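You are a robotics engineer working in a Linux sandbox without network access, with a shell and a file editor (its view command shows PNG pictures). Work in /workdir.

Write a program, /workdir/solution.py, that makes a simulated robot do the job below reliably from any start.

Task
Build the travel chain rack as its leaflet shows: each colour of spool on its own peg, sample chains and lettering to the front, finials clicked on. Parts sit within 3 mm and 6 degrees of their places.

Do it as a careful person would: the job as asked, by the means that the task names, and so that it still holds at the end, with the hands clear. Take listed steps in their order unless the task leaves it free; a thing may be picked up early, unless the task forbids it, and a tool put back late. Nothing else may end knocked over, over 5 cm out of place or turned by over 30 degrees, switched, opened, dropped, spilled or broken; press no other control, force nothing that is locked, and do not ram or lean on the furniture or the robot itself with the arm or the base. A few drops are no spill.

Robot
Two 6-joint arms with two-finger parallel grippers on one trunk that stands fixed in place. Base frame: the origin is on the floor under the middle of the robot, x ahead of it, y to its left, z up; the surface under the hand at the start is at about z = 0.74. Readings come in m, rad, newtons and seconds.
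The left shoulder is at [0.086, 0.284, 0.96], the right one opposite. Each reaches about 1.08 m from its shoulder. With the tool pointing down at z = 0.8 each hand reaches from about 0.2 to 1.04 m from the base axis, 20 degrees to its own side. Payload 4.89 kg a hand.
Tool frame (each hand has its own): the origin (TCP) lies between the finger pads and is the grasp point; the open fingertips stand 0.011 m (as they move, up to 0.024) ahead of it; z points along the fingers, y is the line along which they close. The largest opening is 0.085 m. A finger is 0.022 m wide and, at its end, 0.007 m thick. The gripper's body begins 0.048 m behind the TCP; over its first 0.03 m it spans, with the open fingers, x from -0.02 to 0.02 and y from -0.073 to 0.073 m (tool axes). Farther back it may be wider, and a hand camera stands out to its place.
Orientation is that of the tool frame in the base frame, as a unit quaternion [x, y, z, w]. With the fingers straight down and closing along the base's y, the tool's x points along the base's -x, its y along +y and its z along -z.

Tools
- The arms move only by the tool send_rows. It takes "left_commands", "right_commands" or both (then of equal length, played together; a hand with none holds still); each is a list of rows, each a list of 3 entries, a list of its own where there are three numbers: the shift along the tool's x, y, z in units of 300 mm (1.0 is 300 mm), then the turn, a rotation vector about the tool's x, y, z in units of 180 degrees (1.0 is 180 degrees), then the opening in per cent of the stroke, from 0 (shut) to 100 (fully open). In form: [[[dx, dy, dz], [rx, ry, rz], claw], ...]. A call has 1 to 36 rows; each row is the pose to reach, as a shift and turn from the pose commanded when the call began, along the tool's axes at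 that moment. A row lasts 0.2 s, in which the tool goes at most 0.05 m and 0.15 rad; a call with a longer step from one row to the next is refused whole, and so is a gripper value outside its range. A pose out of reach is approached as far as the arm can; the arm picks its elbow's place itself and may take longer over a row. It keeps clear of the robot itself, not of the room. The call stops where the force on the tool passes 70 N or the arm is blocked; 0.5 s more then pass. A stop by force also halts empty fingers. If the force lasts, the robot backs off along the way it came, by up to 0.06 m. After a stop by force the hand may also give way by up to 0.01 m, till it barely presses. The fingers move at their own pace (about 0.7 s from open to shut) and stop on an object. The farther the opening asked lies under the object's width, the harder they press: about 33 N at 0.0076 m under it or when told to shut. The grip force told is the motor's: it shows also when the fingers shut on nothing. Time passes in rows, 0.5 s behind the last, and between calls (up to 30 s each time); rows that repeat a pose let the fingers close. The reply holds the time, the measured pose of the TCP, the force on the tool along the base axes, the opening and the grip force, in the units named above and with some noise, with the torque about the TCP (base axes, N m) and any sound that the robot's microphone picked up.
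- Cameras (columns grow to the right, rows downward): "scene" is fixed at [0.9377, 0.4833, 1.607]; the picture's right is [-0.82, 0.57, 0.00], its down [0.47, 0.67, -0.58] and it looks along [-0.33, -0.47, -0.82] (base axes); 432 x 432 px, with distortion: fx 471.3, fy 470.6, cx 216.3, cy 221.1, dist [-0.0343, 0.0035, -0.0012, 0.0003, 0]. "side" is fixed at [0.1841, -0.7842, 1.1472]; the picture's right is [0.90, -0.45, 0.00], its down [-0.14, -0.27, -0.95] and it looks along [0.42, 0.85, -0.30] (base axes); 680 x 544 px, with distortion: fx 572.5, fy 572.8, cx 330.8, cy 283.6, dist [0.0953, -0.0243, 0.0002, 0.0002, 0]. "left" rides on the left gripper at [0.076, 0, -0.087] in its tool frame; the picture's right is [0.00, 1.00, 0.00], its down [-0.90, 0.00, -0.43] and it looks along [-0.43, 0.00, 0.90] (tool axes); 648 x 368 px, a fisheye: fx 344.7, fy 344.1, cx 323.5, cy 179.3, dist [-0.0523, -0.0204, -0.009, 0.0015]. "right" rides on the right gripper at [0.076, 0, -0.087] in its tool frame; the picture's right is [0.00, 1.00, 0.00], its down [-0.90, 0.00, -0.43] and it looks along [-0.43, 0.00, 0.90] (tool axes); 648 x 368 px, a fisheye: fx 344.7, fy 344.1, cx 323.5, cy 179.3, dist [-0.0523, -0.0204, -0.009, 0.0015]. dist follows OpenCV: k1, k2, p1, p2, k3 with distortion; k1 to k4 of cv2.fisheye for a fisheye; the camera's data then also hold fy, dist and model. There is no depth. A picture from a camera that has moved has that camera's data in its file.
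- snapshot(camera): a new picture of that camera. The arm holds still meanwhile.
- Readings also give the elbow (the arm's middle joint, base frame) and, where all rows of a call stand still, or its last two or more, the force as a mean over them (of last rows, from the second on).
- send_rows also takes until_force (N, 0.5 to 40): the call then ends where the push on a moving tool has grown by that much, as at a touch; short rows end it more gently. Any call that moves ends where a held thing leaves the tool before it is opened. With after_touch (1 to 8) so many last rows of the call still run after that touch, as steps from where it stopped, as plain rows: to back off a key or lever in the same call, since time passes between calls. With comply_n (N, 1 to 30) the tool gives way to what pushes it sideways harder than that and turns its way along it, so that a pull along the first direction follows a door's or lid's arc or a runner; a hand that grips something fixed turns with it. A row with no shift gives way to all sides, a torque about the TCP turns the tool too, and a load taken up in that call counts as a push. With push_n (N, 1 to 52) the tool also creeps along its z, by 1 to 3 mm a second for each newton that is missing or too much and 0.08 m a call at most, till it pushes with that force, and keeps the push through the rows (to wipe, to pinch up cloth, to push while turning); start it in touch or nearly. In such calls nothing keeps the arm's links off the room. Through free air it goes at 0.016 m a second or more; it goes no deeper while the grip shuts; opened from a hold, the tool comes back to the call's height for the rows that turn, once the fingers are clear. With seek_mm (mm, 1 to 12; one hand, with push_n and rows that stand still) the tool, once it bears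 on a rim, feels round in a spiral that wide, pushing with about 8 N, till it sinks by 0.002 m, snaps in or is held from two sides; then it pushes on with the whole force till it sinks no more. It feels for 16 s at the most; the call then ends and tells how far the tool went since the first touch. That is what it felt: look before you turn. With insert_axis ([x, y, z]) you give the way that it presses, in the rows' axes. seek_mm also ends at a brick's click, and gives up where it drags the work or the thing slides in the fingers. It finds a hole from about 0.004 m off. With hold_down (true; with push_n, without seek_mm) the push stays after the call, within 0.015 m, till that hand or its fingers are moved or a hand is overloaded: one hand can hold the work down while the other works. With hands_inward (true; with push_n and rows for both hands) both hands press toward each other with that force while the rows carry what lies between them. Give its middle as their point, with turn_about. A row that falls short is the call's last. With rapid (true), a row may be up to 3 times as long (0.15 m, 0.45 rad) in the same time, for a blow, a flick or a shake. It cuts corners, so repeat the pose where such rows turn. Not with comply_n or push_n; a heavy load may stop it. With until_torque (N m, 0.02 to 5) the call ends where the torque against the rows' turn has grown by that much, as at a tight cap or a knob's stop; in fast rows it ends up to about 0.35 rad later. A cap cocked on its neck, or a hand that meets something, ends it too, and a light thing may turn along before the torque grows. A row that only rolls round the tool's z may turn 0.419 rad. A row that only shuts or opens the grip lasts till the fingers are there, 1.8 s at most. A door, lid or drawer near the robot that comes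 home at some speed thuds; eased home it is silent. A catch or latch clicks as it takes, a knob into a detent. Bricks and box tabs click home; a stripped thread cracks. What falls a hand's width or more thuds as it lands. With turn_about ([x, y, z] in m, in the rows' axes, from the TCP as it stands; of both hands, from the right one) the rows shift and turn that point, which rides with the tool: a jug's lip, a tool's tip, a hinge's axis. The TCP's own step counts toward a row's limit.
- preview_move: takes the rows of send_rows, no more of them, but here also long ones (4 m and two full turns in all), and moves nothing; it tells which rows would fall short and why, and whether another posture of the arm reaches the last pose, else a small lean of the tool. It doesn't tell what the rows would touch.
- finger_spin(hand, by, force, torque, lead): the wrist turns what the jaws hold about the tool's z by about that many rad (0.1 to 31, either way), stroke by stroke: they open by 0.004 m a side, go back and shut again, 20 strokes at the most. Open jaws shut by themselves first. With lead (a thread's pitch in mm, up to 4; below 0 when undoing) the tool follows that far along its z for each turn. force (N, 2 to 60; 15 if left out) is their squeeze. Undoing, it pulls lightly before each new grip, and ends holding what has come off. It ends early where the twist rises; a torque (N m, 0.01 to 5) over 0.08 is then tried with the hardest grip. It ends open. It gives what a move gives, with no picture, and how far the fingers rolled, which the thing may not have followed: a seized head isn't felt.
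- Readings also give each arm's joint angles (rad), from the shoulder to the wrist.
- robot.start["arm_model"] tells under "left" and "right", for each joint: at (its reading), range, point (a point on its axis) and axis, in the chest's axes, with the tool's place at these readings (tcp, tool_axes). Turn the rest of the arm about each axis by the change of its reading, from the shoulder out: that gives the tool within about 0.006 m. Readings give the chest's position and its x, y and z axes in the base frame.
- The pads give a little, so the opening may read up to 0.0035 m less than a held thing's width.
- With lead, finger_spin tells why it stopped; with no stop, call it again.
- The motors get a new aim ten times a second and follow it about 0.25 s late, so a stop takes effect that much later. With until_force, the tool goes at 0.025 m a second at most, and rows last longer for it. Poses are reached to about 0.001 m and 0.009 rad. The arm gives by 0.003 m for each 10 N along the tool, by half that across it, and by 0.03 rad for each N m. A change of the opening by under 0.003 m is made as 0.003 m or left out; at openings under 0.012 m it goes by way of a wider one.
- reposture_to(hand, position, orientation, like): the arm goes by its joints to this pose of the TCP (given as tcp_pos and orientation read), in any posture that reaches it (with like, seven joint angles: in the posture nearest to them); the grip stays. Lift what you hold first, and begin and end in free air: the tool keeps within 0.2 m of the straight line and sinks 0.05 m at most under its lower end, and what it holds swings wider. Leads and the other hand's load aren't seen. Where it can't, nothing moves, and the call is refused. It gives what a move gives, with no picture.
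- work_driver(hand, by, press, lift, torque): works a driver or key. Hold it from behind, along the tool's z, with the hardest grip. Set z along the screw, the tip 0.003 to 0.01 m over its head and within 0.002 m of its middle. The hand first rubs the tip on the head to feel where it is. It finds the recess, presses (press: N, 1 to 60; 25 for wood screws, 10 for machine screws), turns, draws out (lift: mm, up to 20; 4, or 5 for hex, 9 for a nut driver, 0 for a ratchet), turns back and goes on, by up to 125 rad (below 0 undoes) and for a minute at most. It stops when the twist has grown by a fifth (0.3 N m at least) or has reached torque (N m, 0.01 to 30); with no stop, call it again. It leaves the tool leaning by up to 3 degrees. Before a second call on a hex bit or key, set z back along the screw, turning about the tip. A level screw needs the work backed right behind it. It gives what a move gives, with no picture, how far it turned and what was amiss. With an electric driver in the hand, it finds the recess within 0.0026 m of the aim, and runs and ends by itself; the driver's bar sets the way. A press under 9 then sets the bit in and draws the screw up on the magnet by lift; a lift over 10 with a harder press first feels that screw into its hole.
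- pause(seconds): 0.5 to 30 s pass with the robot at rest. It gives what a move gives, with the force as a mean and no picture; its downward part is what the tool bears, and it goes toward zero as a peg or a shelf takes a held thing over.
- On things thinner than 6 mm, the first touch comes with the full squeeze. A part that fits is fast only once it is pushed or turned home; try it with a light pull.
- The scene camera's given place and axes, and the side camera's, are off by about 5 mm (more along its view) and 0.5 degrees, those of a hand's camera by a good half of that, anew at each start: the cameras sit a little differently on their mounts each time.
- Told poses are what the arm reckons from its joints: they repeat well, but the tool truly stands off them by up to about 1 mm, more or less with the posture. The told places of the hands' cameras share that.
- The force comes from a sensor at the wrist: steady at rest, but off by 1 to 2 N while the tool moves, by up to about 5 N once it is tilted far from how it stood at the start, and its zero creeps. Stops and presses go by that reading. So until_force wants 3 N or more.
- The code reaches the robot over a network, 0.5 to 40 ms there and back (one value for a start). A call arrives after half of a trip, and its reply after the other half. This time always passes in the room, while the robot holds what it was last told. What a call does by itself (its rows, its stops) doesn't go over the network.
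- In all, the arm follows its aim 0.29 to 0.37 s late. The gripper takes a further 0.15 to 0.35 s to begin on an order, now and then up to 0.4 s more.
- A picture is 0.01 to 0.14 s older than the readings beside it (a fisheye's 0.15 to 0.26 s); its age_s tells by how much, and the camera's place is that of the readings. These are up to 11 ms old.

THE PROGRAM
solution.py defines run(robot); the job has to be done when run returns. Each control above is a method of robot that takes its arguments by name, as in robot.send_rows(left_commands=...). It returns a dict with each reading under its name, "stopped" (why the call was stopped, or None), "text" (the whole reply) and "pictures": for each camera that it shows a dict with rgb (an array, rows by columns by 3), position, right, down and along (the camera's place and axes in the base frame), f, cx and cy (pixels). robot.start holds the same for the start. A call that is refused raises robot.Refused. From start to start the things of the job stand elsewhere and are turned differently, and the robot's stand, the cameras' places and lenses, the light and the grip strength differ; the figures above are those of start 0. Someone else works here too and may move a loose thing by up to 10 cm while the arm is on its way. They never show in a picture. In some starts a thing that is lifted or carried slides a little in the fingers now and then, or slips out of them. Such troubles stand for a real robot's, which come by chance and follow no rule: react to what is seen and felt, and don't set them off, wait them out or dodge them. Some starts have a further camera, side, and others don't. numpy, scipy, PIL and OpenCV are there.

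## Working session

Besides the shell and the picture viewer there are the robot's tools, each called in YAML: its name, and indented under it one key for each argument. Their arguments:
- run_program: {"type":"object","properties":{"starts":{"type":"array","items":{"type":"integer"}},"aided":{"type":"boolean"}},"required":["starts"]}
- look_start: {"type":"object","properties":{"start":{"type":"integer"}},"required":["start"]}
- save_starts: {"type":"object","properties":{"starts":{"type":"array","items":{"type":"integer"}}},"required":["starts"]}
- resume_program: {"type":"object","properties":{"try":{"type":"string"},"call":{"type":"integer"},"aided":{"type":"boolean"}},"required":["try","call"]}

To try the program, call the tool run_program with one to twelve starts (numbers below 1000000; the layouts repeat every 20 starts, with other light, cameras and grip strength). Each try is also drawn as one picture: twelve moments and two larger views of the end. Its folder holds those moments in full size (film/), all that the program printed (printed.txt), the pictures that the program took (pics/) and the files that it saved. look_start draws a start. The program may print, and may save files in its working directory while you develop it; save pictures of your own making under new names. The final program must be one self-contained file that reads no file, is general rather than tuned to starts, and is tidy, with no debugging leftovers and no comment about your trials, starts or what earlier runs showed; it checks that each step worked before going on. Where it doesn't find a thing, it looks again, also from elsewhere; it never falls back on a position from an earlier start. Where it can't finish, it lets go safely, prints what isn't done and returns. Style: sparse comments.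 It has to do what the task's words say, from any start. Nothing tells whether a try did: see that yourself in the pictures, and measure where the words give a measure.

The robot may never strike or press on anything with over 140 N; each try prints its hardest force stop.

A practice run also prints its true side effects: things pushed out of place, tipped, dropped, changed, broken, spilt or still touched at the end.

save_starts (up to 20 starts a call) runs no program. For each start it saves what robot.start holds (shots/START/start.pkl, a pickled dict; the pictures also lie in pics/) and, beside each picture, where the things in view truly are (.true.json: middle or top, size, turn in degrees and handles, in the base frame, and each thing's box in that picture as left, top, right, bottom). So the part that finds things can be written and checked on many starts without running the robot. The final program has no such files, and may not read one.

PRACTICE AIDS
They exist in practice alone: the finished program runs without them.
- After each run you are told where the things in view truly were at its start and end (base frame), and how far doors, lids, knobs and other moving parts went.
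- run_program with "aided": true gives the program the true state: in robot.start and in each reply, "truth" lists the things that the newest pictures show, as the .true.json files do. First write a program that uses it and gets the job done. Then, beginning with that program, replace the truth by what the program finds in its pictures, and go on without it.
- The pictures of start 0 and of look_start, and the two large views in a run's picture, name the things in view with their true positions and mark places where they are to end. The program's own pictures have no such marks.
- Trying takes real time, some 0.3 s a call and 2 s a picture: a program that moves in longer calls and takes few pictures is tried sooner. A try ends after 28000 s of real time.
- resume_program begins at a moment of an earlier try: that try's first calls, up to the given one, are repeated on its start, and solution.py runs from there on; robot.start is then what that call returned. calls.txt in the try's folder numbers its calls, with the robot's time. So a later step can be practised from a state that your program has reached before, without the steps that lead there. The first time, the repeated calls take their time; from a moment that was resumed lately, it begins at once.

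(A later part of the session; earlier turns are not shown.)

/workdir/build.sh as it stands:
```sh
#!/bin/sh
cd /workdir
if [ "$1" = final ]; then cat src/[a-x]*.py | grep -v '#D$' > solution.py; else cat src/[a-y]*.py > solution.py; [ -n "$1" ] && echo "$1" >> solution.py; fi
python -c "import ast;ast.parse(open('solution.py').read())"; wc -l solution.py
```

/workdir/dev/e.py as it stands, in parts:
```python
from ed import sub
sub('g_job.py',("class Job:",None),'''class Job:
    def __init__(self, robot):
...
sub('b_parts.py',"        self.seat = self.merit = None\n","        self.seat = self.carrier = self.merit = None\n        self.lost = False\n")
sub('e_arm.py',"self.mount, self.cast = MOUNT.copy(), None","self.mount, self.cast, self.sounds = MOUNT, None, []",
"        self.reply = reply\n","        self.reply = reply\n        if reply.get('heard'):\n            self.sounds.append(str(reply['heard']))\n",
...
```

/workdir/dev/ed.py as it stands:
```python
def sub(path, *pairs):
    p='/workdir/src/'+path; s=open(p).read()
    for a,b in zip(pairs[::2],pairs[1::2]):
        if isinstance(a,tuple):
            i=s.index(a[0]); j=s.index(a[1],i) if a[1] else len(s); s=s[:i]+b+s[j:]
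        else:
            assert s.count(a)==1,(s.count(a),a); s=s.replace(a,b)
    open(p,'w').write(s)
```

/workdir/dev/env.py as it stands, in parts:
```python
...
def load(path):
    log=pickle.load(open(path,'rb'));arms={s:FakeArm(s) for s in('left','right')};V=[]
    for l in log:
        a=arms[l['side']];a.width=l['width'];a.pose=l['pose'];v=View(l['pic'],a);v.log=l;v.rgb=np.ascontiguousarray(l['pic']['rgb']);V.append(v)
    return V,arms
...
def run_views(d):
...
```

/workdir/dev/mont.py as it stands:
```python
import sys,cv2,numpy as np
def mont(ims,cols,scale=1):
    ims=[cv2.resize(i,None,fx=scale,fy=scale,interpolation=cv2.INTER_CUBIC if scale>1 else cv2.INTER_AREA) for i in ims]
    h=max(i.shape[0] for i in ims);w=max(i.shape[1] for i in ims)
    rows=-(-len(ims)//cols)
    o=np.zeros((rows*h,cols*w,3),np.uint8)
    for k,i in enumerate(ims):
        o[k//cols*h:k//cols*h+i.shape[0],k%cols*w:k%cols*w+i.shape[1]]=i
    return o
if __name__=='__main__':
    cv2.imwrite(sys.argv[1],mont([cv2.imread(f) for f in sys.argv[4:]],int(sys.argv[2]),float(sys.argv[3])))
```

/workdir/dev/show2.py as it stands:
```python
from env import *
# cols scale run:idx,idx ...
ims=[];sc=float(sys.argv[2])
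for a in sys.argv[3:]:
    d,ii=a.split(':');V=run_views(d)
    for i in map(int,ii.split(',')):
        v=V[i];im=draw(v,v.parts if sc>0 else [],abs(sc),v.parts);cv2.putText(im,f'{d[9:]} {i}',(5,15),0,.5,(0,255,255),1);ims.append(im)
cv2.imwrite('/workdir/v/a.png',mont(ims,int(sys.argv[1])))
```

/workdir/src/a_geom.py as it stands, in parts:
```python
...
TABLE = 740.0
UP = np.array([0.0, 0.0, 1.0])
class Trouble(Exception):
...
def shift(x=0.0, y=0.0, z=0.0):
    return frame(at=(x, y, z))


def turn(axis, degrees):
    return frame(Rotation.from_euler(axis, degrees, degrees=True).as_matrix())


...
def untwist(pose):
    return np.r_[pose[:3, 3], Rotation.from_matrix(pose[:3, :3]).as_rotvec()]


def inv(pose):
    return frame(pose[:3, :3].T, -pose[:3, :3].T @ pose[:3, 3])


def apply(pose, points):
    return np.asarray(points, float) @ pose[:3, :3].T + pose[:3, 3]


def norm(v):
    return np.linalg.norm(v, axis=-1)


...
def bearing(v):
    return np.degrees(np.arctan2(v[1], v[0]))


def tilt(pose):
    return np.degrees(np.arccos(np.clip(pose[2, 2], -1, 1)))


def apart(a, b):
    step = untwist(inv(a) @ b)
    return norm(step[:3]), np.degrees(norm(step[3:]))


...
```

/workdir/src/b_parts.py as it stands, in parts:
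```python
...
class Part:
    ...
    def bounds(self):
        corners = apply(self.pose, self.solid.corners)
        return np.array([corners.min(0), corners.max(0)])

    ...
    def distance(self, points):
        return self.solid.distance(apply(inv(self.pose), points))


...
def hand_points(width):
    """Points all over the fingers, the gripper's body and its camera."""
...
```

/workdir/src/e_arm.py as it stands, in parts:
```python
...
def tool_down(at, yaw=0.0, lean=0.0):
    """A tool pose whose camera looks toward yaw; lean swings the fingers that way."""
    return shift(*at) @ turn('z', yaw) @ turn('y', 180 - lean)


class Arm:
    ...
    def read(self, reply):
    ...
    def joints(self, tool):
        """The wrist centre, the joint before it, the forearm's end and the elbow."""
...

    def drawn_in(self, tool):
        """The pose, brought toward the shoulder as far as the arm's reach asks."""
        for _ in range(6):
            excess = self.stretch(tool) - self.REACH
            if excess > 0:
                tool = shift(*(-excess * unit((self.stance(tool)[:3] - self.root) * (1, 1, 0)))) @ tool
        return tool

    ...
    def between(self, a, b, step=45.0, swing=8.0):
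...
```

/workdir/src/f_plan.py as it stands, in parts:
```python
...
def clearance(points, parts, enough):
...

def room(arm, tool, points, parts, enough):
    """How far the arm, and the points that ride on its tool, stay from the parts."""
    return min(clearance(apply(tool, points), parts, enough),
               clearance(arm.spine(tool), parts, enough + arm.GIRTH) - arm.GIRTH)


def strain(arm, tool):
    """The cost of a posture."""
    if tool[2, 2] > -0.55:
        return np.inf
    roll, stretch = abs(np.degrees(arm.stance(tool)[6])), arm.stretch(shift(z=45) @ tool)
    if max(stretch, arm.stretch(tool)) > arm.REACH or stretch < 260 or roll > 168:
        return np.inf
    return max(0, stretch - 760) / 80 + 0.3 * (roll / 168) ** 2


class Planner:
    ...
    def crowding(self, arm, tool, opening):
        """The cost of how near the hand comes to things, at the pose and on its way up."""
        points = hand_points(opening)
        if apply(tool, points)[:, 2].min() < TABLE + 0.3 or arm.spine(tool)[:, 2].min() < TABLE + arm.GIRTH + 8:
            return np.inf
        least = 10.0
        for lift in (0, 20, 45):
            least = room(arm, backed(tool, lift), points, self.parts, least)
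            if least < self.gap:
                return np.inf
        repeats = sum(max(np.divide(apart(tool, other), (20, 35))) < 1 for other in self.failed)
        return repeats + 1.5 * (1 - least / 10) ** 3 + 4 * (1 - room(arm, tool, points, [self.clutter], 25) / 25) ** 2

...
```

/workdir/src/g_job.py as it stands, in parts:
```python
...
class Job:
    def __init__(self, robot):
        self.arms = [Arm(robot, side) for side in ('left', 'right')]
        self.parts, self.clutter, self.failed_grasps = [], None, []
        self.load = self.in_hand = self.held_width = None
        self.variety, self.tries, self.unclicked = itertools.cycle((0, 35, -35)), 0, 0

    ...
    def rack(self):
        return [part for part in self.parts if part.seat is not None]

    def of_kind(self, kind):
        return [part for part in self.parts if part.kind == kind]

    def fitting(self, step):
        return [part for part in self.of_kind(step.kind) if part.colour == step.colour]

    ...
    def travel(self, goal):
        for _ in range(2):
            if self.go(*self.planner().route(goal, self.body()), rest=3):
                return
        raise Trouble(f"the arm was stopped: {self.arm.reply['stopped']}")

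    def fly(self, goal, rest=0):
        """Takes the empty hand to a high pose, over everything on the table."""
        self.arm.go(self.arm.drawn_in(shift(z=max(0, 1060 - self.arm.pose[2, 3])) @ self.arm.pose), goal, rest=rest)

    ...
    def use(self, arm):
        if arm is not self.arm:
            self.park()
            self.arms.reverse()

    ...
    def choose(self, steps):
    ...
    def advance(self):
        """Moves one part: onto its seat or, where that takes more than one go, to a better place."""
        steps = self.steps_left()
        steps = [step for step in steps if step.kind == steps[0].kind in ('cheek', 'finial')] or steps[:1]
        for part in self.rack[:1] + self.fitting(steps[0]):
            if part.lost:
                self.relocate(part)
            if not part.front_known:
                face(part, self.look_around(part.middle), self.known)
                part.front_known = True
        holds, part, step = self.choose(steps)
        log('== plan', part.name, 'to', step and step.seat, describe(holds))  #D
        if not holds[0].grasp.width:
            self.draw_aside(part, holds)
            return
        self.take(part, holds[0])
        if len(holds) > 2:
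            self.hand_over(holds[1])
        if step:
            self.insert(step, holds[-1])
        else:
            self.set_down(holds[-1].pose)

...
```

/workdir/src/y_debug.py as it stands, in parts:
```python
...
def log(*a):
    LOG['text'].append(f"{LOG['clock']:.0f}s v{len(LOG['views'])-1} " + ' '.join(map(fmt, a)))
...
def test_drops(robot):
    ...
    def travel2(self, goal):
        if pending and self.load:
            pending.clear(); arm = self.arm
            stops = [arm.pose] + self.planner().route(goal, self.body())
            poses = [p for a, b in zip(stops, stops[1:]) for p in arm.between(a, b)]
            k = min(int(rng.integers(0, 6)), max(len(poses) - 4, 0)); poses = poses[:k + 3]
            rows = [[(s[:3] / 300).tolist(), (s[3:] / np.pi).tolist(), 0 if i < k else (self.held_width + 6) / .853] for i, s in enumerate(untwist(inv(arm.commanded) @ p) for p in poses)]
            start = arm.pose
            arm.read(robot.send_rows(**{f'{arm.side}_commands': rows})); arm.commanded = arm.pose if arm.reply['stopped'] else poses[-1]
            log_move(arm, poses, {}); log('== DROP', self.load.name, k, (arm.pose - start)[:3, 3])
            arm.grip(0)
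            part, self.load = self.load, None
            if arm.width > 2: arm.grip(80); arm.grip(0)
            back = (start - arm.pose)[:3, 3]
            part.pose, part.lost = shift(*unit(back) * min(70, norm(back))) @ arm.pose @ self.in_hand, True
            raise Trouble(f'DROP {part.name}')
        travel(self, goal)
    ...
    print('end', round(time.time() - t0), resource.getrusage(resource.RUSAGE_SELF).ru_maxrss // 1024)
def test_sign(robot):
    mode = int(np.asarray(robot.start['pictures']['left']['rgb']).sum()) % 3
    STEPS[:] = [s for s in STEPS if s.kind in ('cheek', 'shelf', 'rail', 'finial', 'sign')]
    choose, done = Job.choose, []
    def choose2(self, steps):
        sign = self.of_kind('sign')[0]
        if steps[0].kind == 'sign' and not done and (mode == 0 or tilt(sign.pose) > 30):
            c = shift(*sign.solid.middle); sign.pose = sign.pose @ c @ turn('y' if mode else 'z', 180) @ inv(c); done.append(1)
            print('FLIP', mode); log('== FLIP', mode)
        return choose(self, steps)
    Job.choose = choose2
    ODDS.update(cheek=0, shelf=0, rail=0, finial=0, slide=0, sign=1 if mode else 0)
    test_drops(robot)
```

```bash
cd /workdir; sed -n '191,193p;204,205p;247,252p' runs/029_start26/log.txt | cut -c1-260; cd dev; export OMP_NUM_THREADS=1; python show2.py 2 1 029_start26:45,47,50,52; cp ../v/a.png ../v/b.png; cat > hook1.py <<'E'
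from env import *
V=run_views('029_start26');v=V[47];P=[p for p in v.parts if p.seat]
print(v.tool)
for lift in range(-60,260,20):
    t=shift(z=lift)@v.tool;pts=apply(t,hand_points(21))
    d=[(round(p.distance(pts).min(),1),p.kind,hand_points(21)[p.distance(pts).argmin()]) for p in P];print(lift,min(d,key=lambda x:x[0]))
E
python hook1.py
```

```text
358s v46    move 147 l 16 [638.8 62.1 831.3] err [0.33 0.13 0.16] F [1.4 -2.4 1.0] w 45.10  
358s v47 confirm finial 1 0.97 [-0.20 0.35 -0.10 -0.38 -0.22 0.00]
359s v47    move 149 l 1 [638.8 62.1 831.3] err [0.23 0.09 0.11] F [0.99 -2.5 1.3] w 36.00  
382s v48    move 159 l 20 [431.2 -209.0 810.8] err [-0.03 -0.23 0.09] F [-1.1 1.5 -3.1] w 44.80  
382s v49 confirm finial 1 0.97 [-0.00 -1.4 -0.05 -0.45 0.00 0.00]
457s v63    move 198 l 15 [429.6 -208.0 822.4] err [-0.64 -0.14 11.7] F [-1.9 1.3 -4.1] w 44.80  
459s v63    move 199 l 6 [431.0 -207.7 822.2] err [0.76 0.16 11.5] F [-1.3 1.1 -3.4] w 44.80  
459s v63 TROUBLE the arm was stopped: None
459s v63 == plan finial to (-90, 66, 205) cost 4.89 left [8.3 0.00 14.0] (c1.1 lean 45 open 38 drop 0 roll -113 str 681) (c1.1 lean 45 open 22 drop 3 roll -29 str 714)
461s v63    move 200 l 6 [431.0 -207.7 822.2] err [0.76 0.16 11.5] F [-1.2 1.1 -3.3] w 44.80  
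462s v63    move 201 l 6 [431.0 -207.7 822.2] err [0.76 0.16 11.5] F [-1.3 1.3 -3.3] w 44.80  
[[ -0.85  -0.2   -0.49 638.8 ]
 [ -0.17   0.98  -0.1   62.1 ]
 [  0.5    0.    -0.87 831.3 ]
 [  0.     0.     0.     1.  ]]
-60 (np.float64(8.2), 'shelf', array([ 20.  , -74.  , -75.35]))
-40 (np.float64(4.5), 'shelf', array([ 20.  , -74.  , -52.85]))
-20 (np.float64(9.4), 'shelf', array([  6.67, -74.  , -52.85]))
0 (np.float64(17.5), 'rail', array([100., -15., -82.]))
20 (np.float64(2.9), 'rail', array([ 15.56, -64.43, -79.85]))
40 (np.float64(-2.6), 'rail', array([ 15.56, -74.  , -70.85]))
60 (np.float64(-3.5), 'rail', array([ 20.  , -55.13, -44.52]))
80 (np.float64(-3.9), 'rail', array([  2.22, -56.68, -32.02]))
100 (np.float64(1.8), 'rail', array([-20.  , -56.68, -27.85]))
120 (np.float64(15.4), 'rail', array([-15.  , -48.8 , -17.85]))
140 (np.float64(22.6), 'rail', array([  2.33, -23.5 ,  18.15]))
160 (np.float64(34.1), 'rail', array([-11.  , -17.5 ,  24.15]))
180 (np.float64(48.6), 'rail', array([-11.  , -17.5 ,  24.15]))
200 (np.float64(66.0), 'rail', array([-11.  , -17.5 ,  24.15]))
220 (np.float64(84.6), 'rail', array([-11.  , -17.5 ,  24.15]))
240 (np.float64(103.7), 'rail', array([-11.  , -17.5 ,  24.15]))
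```

View /workdir/v/b.png

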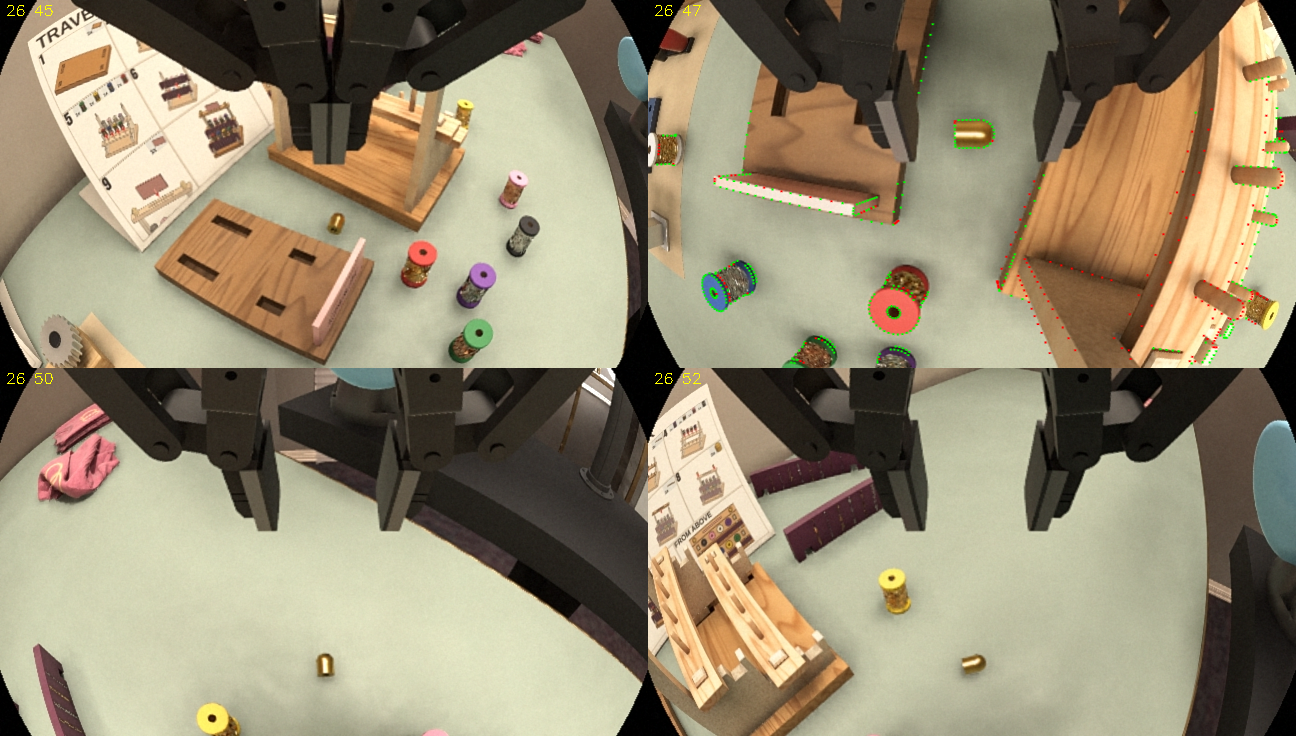

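```bash
cd /workdir; grep -E 'TROUBLE|== |refind|hunted' runs/029_start29/log.txt | cut -d' ' -f2- | cut -c1-170 | sed -n '5,30p'; cd dev; export OMP_NUM_THREADS=1; cat > short1.py <<'E'
from env import *
V=run_views('029_start26')
class R: start={'chest position':[0,0,.96],**{f'{s}_{k}':v for s in('left','right') for k,v in dict(orientation=[0,1,0,0],tcp_pos=[.6,0,1],gripper_width=.08,wrist_force=[0,0,0]).items()}}
a,b=Arm(R,'left'),Arm(R,'right')
for i in (49,54,59): print(V[i].tool[:3,2],*a.joints(V[i].tool))
print(*b.joints(tool_down((330,-620,1100))))
E
python short1.py; grep -h 'move' ../runs/0[12]*/log.txt | grep -v stopped | awk '{for(i=1;i<=NF;i++) if($i=="err"){x=substr($(i+1),2);y=$(i+2);z=$(i+3)+0; if (x*x+y*y+z*z>64) print}}' | cut -c1-130 | tail -20
```

```text
v28 == plan bar to None cost 0.23 right [0.00 0.00 42.0] (c0.1 lean 0 open 36 drop 0 roll 95 str 653) (c0.0 lean 0 open 20 drop 0 roll -53 str 431)
v29 == DROP bar 4 [-91.1 63.6 23.4]
v29 TROUBLE DROP bar
v29 == plan rail to (0, 66, 191) cost 1.27 right [-20.0 0.00 13.3] (c0.1 lean 0 open 46 drop 0 roll -91 str 607) (c0.6 lean 0 open 30 drop 0 roll -62 str 786)
v30 TROUBLE the fingers met something above the rail
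v34 refind bar [(0.45, '[754.7 -238.5 766.0]', 0), (0.12, '[790.2 -234.1 747.0]', 90), (0.12, '[782.4 -215.8 747.0]', 90)]
v34 hunted [(0.45, '[754.7 -238.5 766.0]', 0), (0.52, '[733.1 -188.9 778.9]', 5), (0.51, '[732.6 -189.0 778.6]', 6), (0.5, '[739.2 -204.8 778.6]', 6)]
v34 refind rail [(0.71, '[757.6 -235.9 747.0]', 180)]
v34 hunted [(0.71, '[757.6 -235.9 747.0]', 180), (0.62, '[757.7 -236.0 746.7]', 179), (0.62, '[757.7 -235.9 746.7]', 179), (0.62, '[757.7 -235.9 746.5]', 179)]
v34 == plan rail to (0, 66, 191) cost 4.03 right [-7.8 0.00 -2.4] (c0.0 lean 45 open 46 drop 0 roll 68 str 603) left [-40.0 0.00 13.3] (c0.2 lean 53 open 46 drop 0 roll -
v35 TROUBLE the fingers met something above the rail
v39 refind bar [(0.47, '[763.2 -240.5 766.0]', 0)]
v39 hunted [(0.47, '[763.2 -240.5 766.0]', 0), (0.65, '[757.8 -241.7 779.1]', 0), (0.65, '[757.8 -241.8 779.1]', 0), (0.65, '[757.8 -241.8 779.2]', 0)]
v39 refind rail [(0.71, '[757.6 -236.0 747.0]', 180)]
v39 hunted [(0.71, '[757.6 -236.0 747.0]', 180), (0.61, '[757.7 -236.0 747.1]', 1), (0.61, '[757.8 -236.0 746.7]', 1), (0.61, '[757.7 -236.0 746.7]', 1)]
v39 == plan rail to (0, 66, 191) cost 4.07 right [17.2 0.00 -2.4] (c0.1 lean 45 open 46 drop 0 roll 71 str 601) left [-20.0 0.00 13.3] (c0.2 lean 53 open 46 drop 0 roll -
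v40 TROUBLE the fingers met something above the rail
v44 refind bar [(0.37, '[758.9 -247.6 766.0]', 0), (0.37, '[757.0 -242.5 766.0]', 0), (0.33, '[758.3 -248.0 766.0]', 180)]
v44 hunted [(0.66, '[757.4 -241.7 779.2]', 0), (0.66, '[757.3 -241.7 779.4]', 0), (0.66, '[757.3 -241.8 779.3]', 0), (0.66, '[757.3 -241.7 779.4]', 0)]
v44 refind rail [(0.71, '[757.5 -236.0 747.0]', 180)]
v44 hunted [(0.71, '[757.5 -236.0 747.0]', 180), (0.63, '[757.6 -236.0 747.1]', 1), (0.63, '[757.6 -236.0 746.7]', 1), (0.63, '[757.6 -236.0 746.7]', 1)]
v44 == plan rail to (0, 66, 191) cost 4.13 right [-32.8 0.00 -2.4] (c0.0 lean 45 open 46 drop 0 roll 66 str 607) left [0.00 0.00 13.3] (c0.2 lean 53 open 46 drop 0 roll 7
v45 TROUBLE the fingers met something above the rail
v49 refind bar [(0.43, '[751.9 -229.9 766.0]', 0), (0.16, '[778.1 -262.1 747.0]', 90)]
v49 hunted [(0.43, '[751.9 -229.9 766.0]', 0), (0.67, '[758.0 -241.3 779.5]', 0), (0.66, '[758.0 -241.3 779.5]', 0), (0.66, '[758.0 -241.4 779.5]', 0)]
v49 refind rail [(0.68, '[757.5 -236.0 747.0]', 180)]
[ 0.49  0.5  -0.71] [ 311.88 -330.61  982.67] [ 266.4  -246.13 1010.87] [ 384.4  -182.62 1010.87] [ 223.7   115.89 1207.68]
[ 0.49  0.51 -0.71] [ 311.47 -331.79  982.11] [ 266.26 -247.55 1011.42] [ 384.32 -184.18 1011.42] [ 223.61  115.2  1206.89]
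[ 0.48  0.52 -0.71] [ 314.27 -333.84  981.54] [ 269.11 -250.09 1012.3 ] [ 387.05 -186.49 1012.3 ] [ 224.94  114.13 1204.67]
[ 330. -620. 1342.] [ 280.05 -533.37 1342.  ] [ 163.96 -600.3  1342.  ] [ -31.84 -260.71 1343.17]
572s v76    move 265 l 3 [764.0 11.0 991.1] err [-0.20 -0.00 -13.0] F [0.40 0.40 -0.30] w 0.00  
588s v81    move 276 l 22 [887.9 98.1 989.4] err [0.79 0.18 13.1] F [0.00 0.50 20.8] w 0.00 {'until_force': 22} {'heard': 'snap'}
589s v81    move 277 l 3 [887.4 97.8 991.0] err [-0.50 -0.30 -13.4] F [0.20 0.60 -0.40] w 0.00  
606s v78    move 284 l 22 [861.3 -8.6 987.9] err [-0.27 -0.21 13.1] F [-1.4 -0.60 20.4] w 0.00 {'until_force': 22} {'heard': 'snap
607s v78    move 285 l 3 [861.6 -8.4 989.3] err [0.30 0.20 -13.6] F [-0.20 -1.1 0.60] w 0.00  
321s v38    move 134 l 22 [869.4 40.4 988.9] err [-0.30 -0.36 12.6] F [0.10 0.30 19.2] w 0.00 {'until_force': 22} {'heard': 'snap'
322s v38    move 135 l 3 [869.4 40.7 991.0] err [0.00 0.30 -12.9] F [0.90 0.40 0.10] w 0.00  
384s v49    move 162 l 2 [431.3 -208.9 808.8] err [0.88 -1.0 43.1] F [-0.40 1.2 -2.7] w 38.10 {'until_force': 6} 
407s v54    move 175 l 2 [430.3 -208.4 809.3] err [-0.68 -0.82 43.6] F [-1.2 1.6 -2.9] w 38.10 {'until_force': 6} 
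437s v59    move 188 l 2 [431.0 -208.3 807.4] err [0.61 -0.50 41.7] F [-1.9 1.6 -2.9] w 38.10 {'until_force': 6} 
457s v63    move 198 l 15 [429.6 -208.0 822.4] err [-0.64 -0.14 11.7] F [-1.9 1.3 -4.1] w 44.80  
459s v63    move 199 l 6 [431.0 -207.7 822.2] err [0.76 0.16 11.5] F [-1.3 1.1 -3.4] w 44.80  
461s v63    move 200 l 6 [431.0 -207.7 822.2] err [0.76 0.16 11.5] F [-1.2 1.1 -3.3] w 44.80  
462s v63    move 201 l 6 [431.0 -207.7 822.2] err [0.76 0.16 11.5] F [-1.3 1.3 -3.3] w 44.80  
465s v63    move 202 l 6 [431.0 -207.7 822.2] err [0.76 0.16 11.5] F [-1.8 1.3 -3.6] w 44.80  
466s v63    move 203 l 6 [431.0 -207.7 822.2] err [0.76 0.16 11.5] F [-1.2 0.90 -3.4] w 44.80  
469s v63    move 204 l 6 [431.0 -207.7 822.2] err [0.76 0.16 11.5] F [-1.5 1.0 -3.6] w 44.80  
470s v63    move 205 l 6 [431.0 -207.7 822.2] err [0.76 0.16 11.5] F [-1.4 0.70 -3.3] w 44.80  
472s v63    move 206 l 6 [431.0 -207.7 822.2] err [0.76 0.16 11.5] F [-1.1 1.0 -3.5] w 44.80  
474s v63    move 207 l 6 [431.0 -207.7 822.2] err [0.76 0.16 11.5] F [-1.2 1.2 -3.5] w 44.80  
```

```bash
cd /workdir; cat >> src/y_debug.py <<'E'
def test_reach(robot):
    job = Job(robot); out = []
    for arm in list(job.arms)[::-1]:
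        job.use(arm); job.fly(tool_down((520, 0, 1060)), rest=2)
        for z, lean in ((945, 45), (1010, 0)):
            out.append(f'{arm.side} {z} {lean}')
            for x in range(150, 451, 50):
                row = ''
                for y in range(-700, 701, 100):
                    t = tool_down((x, y, z), bearing(np.array([550 - x, -y])), lean) @ shift(z=242)
                    if lean == 0: t = tool_down(t[:3, 3], bearing(t[:3, 3] - arm.root))
                    if strain(arm, t) == np.inf: row += ' '; continue
                    poses = arm.between(arm.pose, shift(z=1060 - t[2, 3]) @ t, 150, 25) + [t]
                    rows = [[(s[:3] / 300).tolist(), (s[3:] / np.pi).tolist(), 50] for s in (untwist(inv(arm.commanded) @ p) for p in poses)]
                    try: r = robot.preview_move(**{f'{arm.side}_commands': rows})
                    except robot.Refused as e: r = dict(text='refused ' + str(e))
                    log(arm.side, x, y, z, len(rows), r['text'][:400].replace('\n', ' | '))
                    row += '.' if len(r['text']) < 150 else 'X'
                out.append(f'{x} |{row}|')
    log('\n'.join(out))
E
./build.sh 'TEST = test_reach'
```

```text
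2052 solution.py
```

run_program:
  starts: [26]
  aided: true

```text
start 26: the program ran to its end; ended at 21 s after 206 calls; force stops 0; side effects: none; picture: runs/030_start26/film.png
truly, at the start (base frame, m): travel rack base middle [0.649, -0.064, 0.75], turned -8.0 degrees; stepped plywood cheek middle [0.689, 0.186, 0.849], turned -88.0 degrees; stepped plywood cheek middle [0.692, 0.126, 0.849], turned -88.0 degrees; peg shelf middle [0.36, -0.173, 0.758], turned -19.0 degrees; velvet sample bar middle [0.698, -0.307, 0.766], turned -99.0 degrees; peg shelf middle [0.529, -0.383, 0.758], turned -84.0 degrees; velvet sample bar middle [0.88, -0.343, 0.766], turned -130.0 degrees; red painted spool middle [0.537, 0.085, 0.762], turned 134.0 degrees; blue painted spool middle [0.504, 0.216, 0.762], turned 89.0 degrees; yellow painted spool middle [0.549, -0.221, 0.762], turned 99.0 degrees; green painted spool middle [0.465, 0.144, 0.762], turned 153.0 degrees; black painted spool middle [0.432, -0.001, 0.762], turned 115.0 degrees; pink painted spool middle [0.452, -0.076, 0.762], turned 99.0 degrees; white painted spool middle [0.588, 0.32, 0.762], turned 51.0 degrees; purple painted spool middle [0.475, 0.085, 0.762], turned 117.0 degrees; grooved top rail middle [0.625, -0.287, 0.747], turned -92.0 degrees
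truly, at the end (base frame, m): travel rack base middle [0.649, -0.064, 0.75], turned -8.0 degrees; stepped plywood cheek middle [0.689, 0.186, 0.849], turned -88.0 degrees; stepped plywood cheek middle [0.692, 0.126, 0.849], turned -88.0 degrees; peg shelf middle [0.36, -0.173, 0.758], turned -19.0 degrees; velvet sample bar middle [0.698, -0.307, 0.766], turned -99.0 degrees; peg shelf middle [0.529, -0.383, 0.758], turned -84.0 degrees; velvet sample bar middle [0.88, -0.343, 0.766], turned -130.0 degrees; red painted spool middle [0.537, 0.085, 0.762], turned 134.0 degrees; blue painted spool middle [0.504, 0.216, 0.762], turned 89.0 degrees; yellow painted spool middle [0.549, -0.221, 0.762], turned 99.0 degrees; green painted spool middle [0.465, 0.144, 0.762], turned 153.0 degrees; black painted spool middle [0.432, -0.001, 0.762], turned 115.0 degrees; pink painted spool middle [0.452, -0.076, 0.762], turned 99.0 degrees; white painted spool middle [0.588, 0.32, 0.762], turned 51.0 degrees; purple painted spool middle [0.475, 0.085, 0.762], turned 117.0 degrees; grooved top rail middle [0.625, -0.287, 0.747], turned -92.0 degrees
```

```bash
cd /workdir; grep -E '^[0-9]+s v-1 (left|right) [0-9]+ -?[0-9]+ [0-9]+ ' runs/030_start26/log.txt | cut -d' ' -f8- | sed 's/[0-9.]\+/N/g' | sort | uniq -c | sort -rn | head -6 | cut -c1-330; tail -32 runs/030_start26/log.txt | pr -4 -t -w 120
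```

```text
    142 every row is in reach
      5 right hand would fall short: row N, N (row N: the arm would meet the other arm; short by N m and N rad; no clear posture reaches the last pose from here)
      5 left hand would fall short: row N, N (row N: the arm would meet the other arm; short by N m and N rad; no clear posture reaches the last pose from here)
      4 right hand would fall short: row N, N, N (row N: the arm would meet the other arm; short by N m and N rad; no clear posture reaches the last pose from here)
      4 left hand would fall short: row N, N, N (row N: the arm would meet the other arm; short by N m and N rad; no clear posture reaches the last pose from here)
      4 left hand would fall short: row N, N (row N: the arm would meet the other arm; short by N m and N rad; another posture of the arm reaches the last pose)
150 |	    .XXXX   |	      150 |	  XXXXX	  |	    150 |   XXXX.	|	  150 |	  XXXXX	      |
200 |	    ..XXX   |	      200 |	  XXXXX	  |	    200 |   XXX..	|	  200 |	  XXXXX	      |
250 |	   ....XX   |	      250 |	 ...XXX	  |	    250 |   XX....	|	  250 |	  XXX...      |
300 |.	   ....XX   |	      300 |.	 ....XX	  |	    300 |   XX....     .|	  300 |	  XX....     .|
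350 |.	  ......X   |	      350 |.	 .....X	  |	    350 |   X......    .|	  350 |	  X.....     .|
400 |..	  ......X   |	      400 |..	......X	  |	    400 |   X......   ..|	  400 |	  X......   ..|
450 |...........    |	      450 |...........	  |	    450 |    ...........|	  450 |	   ...........|
right 1010 0		      left 945 45		    left 1010 0			  18s v-1 real 63.16 cpu 1.44
```

```bash
cd /workdir; grep -E '^[0-9]+s v-1 right [0-9]+ -?[0-9]+ [0-9]+ ' runs/030_start26/log.txt | awk '{d=sqrt(($4-60)^2+($5-420)^2); ok=($8=="every"); w=""; if(!ok){match($0,/would meet [a-z ]*|would [a-z ]*;/);w=substr($0,RSTART,RLENGTH)}; if ((ok && (d<380 || $4<240)) || (!ok && d>300)) printf "%s %s %s d%.0f %s\n",$4,$5,$6,d,ok?"ok":w}' | pr -3 -t -w 170 | expand; cd dev; export OMP_NUM_THREADS=1; cat > wr.py <<'E'
from env import *
W=[]
for f in sorted(glob.glob('/workdir/runs/02[67]*/log.pkl')):
    for l in pickle.load(open(f,'rb')):
        w=apply(l['pose'],(0,0,-242));s=1 if l['side']=='left' else -1;W.append((w[0],np.hypot(w[0]-60,w[1]+420*s),w[2]))
W=np.array(W);print(np.percentile(W,(0,.2,1,5),axis=0))
E
python wr.py
```

```text
150 0 945 d430 ok                                        350 200 945 d364 ok                                      200 100 1010 d349 would meet the other arm;
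150 100 945 d332 would meet the other arm;               350 300 945 d314 ok                                      250 100 1010 d372 ok
200 0 945 d443 ok                                        400 300 945 d361 ok                                      300 200 1010 d326 ok
200 100 945 d349 ok                                      400 400 945 d341                                         350 200 1010 d364 ok
250 100 945 d372 ok                                      150 0 1010 d430 would meet the robot                     350 300 1010 d314 ok
250 200 945 d291 ok                                      150 100 1010 d332 would meet the other arm;              400 300 1010 d361 ok
300 200 945 d326 ok                                      200 0 1010 d443 would meet the robot                     400 400 1010 d341
[[ 272.96  325.73  980.15]
 [ 359.62  439.8  1022.26]
 [ 406.06  542.05 1049.98]
 [ 492.85  630.99 1057.84]]
```

```bash
cd /workdir/dev; export OMP_NUM_THREADS=1; python - <<'E'
from ed import sub
sub('f_plan.py', '''def room(arm, tool, points, parts, enough):
    """How far the arm, and the points that ride on its tool, stay from the parts."""
    return min(clearance(apply(tool, points), parts, enough),
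''', '''def headroom(points, parts, enough):
    """How far the points would pass, on their way straight up, from parts high above them."""
    for part in parts:
        underside = part.bounds[0, 2]
        if underside > TABLE + 50:
            under = points[points[:, 2] < underside - 45]
            if len(under):
                enough = clearance(under * (1, 1, 0) + underside * UP, [part], enough)
    return enough


def room(arm, tool, points, parts, enough):
    """How far the arm, and the points that ride on its tool, stay from the parts."""
    points = apply(tool, points)
    return min(clearance(points, parts, enough), headroom(points, parts, enough + 5) - 5,
''', "or stretch < 260 or roll > 168:", "or stretch < 260 or roll > 168 or arm.cramped(tool):",
"repeats = sum(max(np.divide(apart(tool, other), (20, 35))) < 1 for other in self.failed)",
"repeats = sum(norm((tool - other)[:2, 3]) < 20 and apart(tool, other)[1] < 35 for other in self.failed)")
sub('e_arm.py', '''    def drawn_in(self''', '''    def cramped(self, tool):
        """Whether the wrist would come too near the trunk or the other shoulder."""
        wrist = apply(tool, -self.LENGTH * UP) - self.root * (1, -1, 1)
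        return wrist[0] < 170 or norm(wrist[:2]) < 330

    def drawn_in(self''')
sub('g_job.py', '''        raise Trouble(f"the arm was stopped: {self.arm.reply['stopped']}")''', '''        self.failed_grasps.append(goal)
        raise Trouble('the arm did not arrive')''',
"self.parts, self.clutter, self.failed_grasps = [], None, []", "self.parts, self.clutter, self.failed_grasps, self.handled = [], None, [], []",
"for part in self.rack[:1] + self.fitting(steps[0]):", "for part in self.rack[:1] + self.handled + self.fitting(steps[0]):",
"""        holds, part, step = self.choose(steps)
""", """        holds, part, step = self.choose(steps)
        self.handled = [part]
""")
E
sed -i 's/failed_grasps/failed_poses/g' ../src/*.py *.py; cat plan1.py
```

```text
from env import *
# dry planning of the whole job from recorded surveys
class Rob: pass
def world(d):
    V,P=surveyed(d);r=Rob();r.start=pickle.load(open(f'shots/{int(d[9:])%20}/start.pkl','rb'));job=Job(r)
    job.parts=[p for p in P if p.kind not in('easel','leaflet') or p.middle[0]<1060];job.clutter=Clutter(V,job.parts);job.of_kind('base')[0].seat=(0,0,0);return job
if __name__=='__main__':
  for d in sys.argv[1:]:
    job=world(d);t0=time.time()
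    for _ in range(25):
        steps=job.steps_left()
        if not steps: break
        steps = [step for step in steps if step.kind == steps[0].kind in ('cheek', 'finial')] or steps[:1]
        t,p,step=job.choose(steps)
        if t[-1].arm is not job.arm: job.arms.reverse()
        if len(sys.argv)==2 or not step or p.seat or len(t)>2 or plan_cost(t)>(3.2 if p.kind in('bar','finial') else 2): print(d[9:],p.name,p.seat,step and step.seat,describe(t),flush=True)
        p.pose,p.seat=t[-1].pose,step and step.seat
        if step:p.pose=job.seat_of(step)
    print(d[9:],'time',round(time.time()-t0))
```

```bash
cd /workdir; export OMP_NUM_THREADS=1; python - <<'E' > /tmp/lay.txt
import glob,os
d={}
for f in sorted(glob.glob('runs/0[12]*/log.pkl')):
    r=f.split('/')[1]
    if 12<=int(r[:3])<=27 and os.path.getsize(f)>1e7: d[int(r[9:])%20]=r
print('\n'.join(d[k] for k in sorted(d)))
E
wc -l /tmp/lay.txt; (python dev/plan1.py $(head -10 /tmp/lay.txt) > /tmp/p1.txt 2>&1 &  python dev/plan1.py $(tail -n +11 /tmp/lay.txt) > /tmp/p2.txt 2>&1; wait); cat /tmp/p1.txt /tmp/p2.txt | grep -v time | cut -c1-62 | pr -2 -t -w 130 | expand; cat /tmp/p1.txt /tmp/p2.txt | grep time | tr '\n' ' '
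```

```text
20 /tmp/lay.txt
120 bar None None cost 0.19 right [0.00 0.00 42.0] (c0.1 lean    155 bar None None cost 1.43 right [-40.0 0.00 42.0] (c0.4 lean
142 cheek (-90, 0, 8) (90, 0, 8) cost 1.47 right [0.00 10.0 65   155 finial None (-90, 66, 205) cost 4.17 left [0.00 0.00 17.8]
104 rail None (0, 66, 191) cost 2.08 right [-40.0 0.00 13.3] (   156 cheek None (-90, 0, 8) cost 3.41 right [0.00 -15.0 65.0] (
154 cheek None (90, 0, 8) cost 2.59 right [0.00 -5.0 75.0] (c0
120 time 28 141 time 17 142 time 26 103 time 20 104 time 20 125 time 34 246 time 36 287 time 19 108 time 55 109 time 14 150 time 34 151 time 23 152 time 62 153 time 24 154 time 25 155 time 30 156 time 26 157 time 28 158 time 35 159 time 26 
```

```bash
cd /workdir; cat > dev/slips.py <<'E'
import glob,re,numpy as np
n=0;o=[]
for f in sorted(glob.glob('/workdir/runs/0[123]*/log.txt')):
    L=open(f).read().split('\n');n+=sum('== plan' in l for l in L)
    for i,l in enumerate(L):
        if '== plan' in l: kind=l.split('== plan')[1].replace(' spool','').split()[0]
        if 'slipped out' in l:
            M=[x for x in L[max(0,i-6):i] if ' move ' in x];P=[np.array(re.search(r'\[(.*?)\]',x)[1].split(),float) for x in M[-2:]]
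            r=re.search(r'row (\d+)',M[-1]);d=P[1]-P[0]
            o.append(f"{kind} r{r and r[1]}/{M[-1].split()[5]} {np.hypot(*d[:2]):.0f},{d[2]:.0f}")
print(n,len(o),'; '.join(sorted(o)))
E
python dev/slips.py
```

```text
1484 25 bar r2/2 0,21; bar r2/2 0,22; bar r23/24 388,149; bar r6/18 26,193; bar r6/19 63,126; bar r6/30 125,85; bar r8/20 88,199; black r11/15 312,-125; black r6/13 85,101; finial r14/23 262,147; finial r15/25 93,188; finial r2/2 0,22; finial r9/16 155,177; green r7/13 149,103; pink r8/14 123,144; rail r7/20 161,106; shelf r10/17 204,177; shelf r2/2 0,22; shelf r5/19 80,61; sign r2/2 0,22; sign r5/31 29,105; sign r9/18 800,-28; sign rNone/2 0,22; white r6/20 96,76; yellow r2/2 0,21
```

```bash
cd /workdir; python - <<'E'
s=open('src/y_debug.py').read()
s=s.replace("k = min(int(rng.integers(0, 6)), max(len(poses) - 4, 0))","k = min(int(rng.integers(*odds.get('rows', (0, 6)))), max(len(poses) - 4, 0))")
a=s.index('def test_sign');b=s.index('def test_reach')
s=s[:a]+'''def test_mix(robot):
    mode = int(np.asarray(robot.start['pictures']['left']['rgb']).sum()) % 2
    choose, done = Job.choose, []
    def choose2(self, steps):
        sign = self.of_kind('sign')[0]
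        if steps[0].kind == 'sign' and not done and (mode == 0 or tilt(sign.pose) > 30):
            c = shift(*sign.solid.middle); sign.pose = sign.pose @ c @ turn('y' if mode else 'z', 180) @ inv(c); done.append(1)
            print('FLIP', mode); log('== FLIP', mode)
        return choose(self, steps)
    Job.choose = choose2
    test_drops(robot)
'''
open('src/y_debug.py','w').write(s)
E
./build.sh 'TEST = test_mix; ODDS = dict(rows=(3, 14), cheek=0.1, shelf=0.12, spool=0.1, bar=0.2, rail=0.25, finial=0.4, sign=0.35, slide=0.02)'
```

```text
2049 solution.py
```

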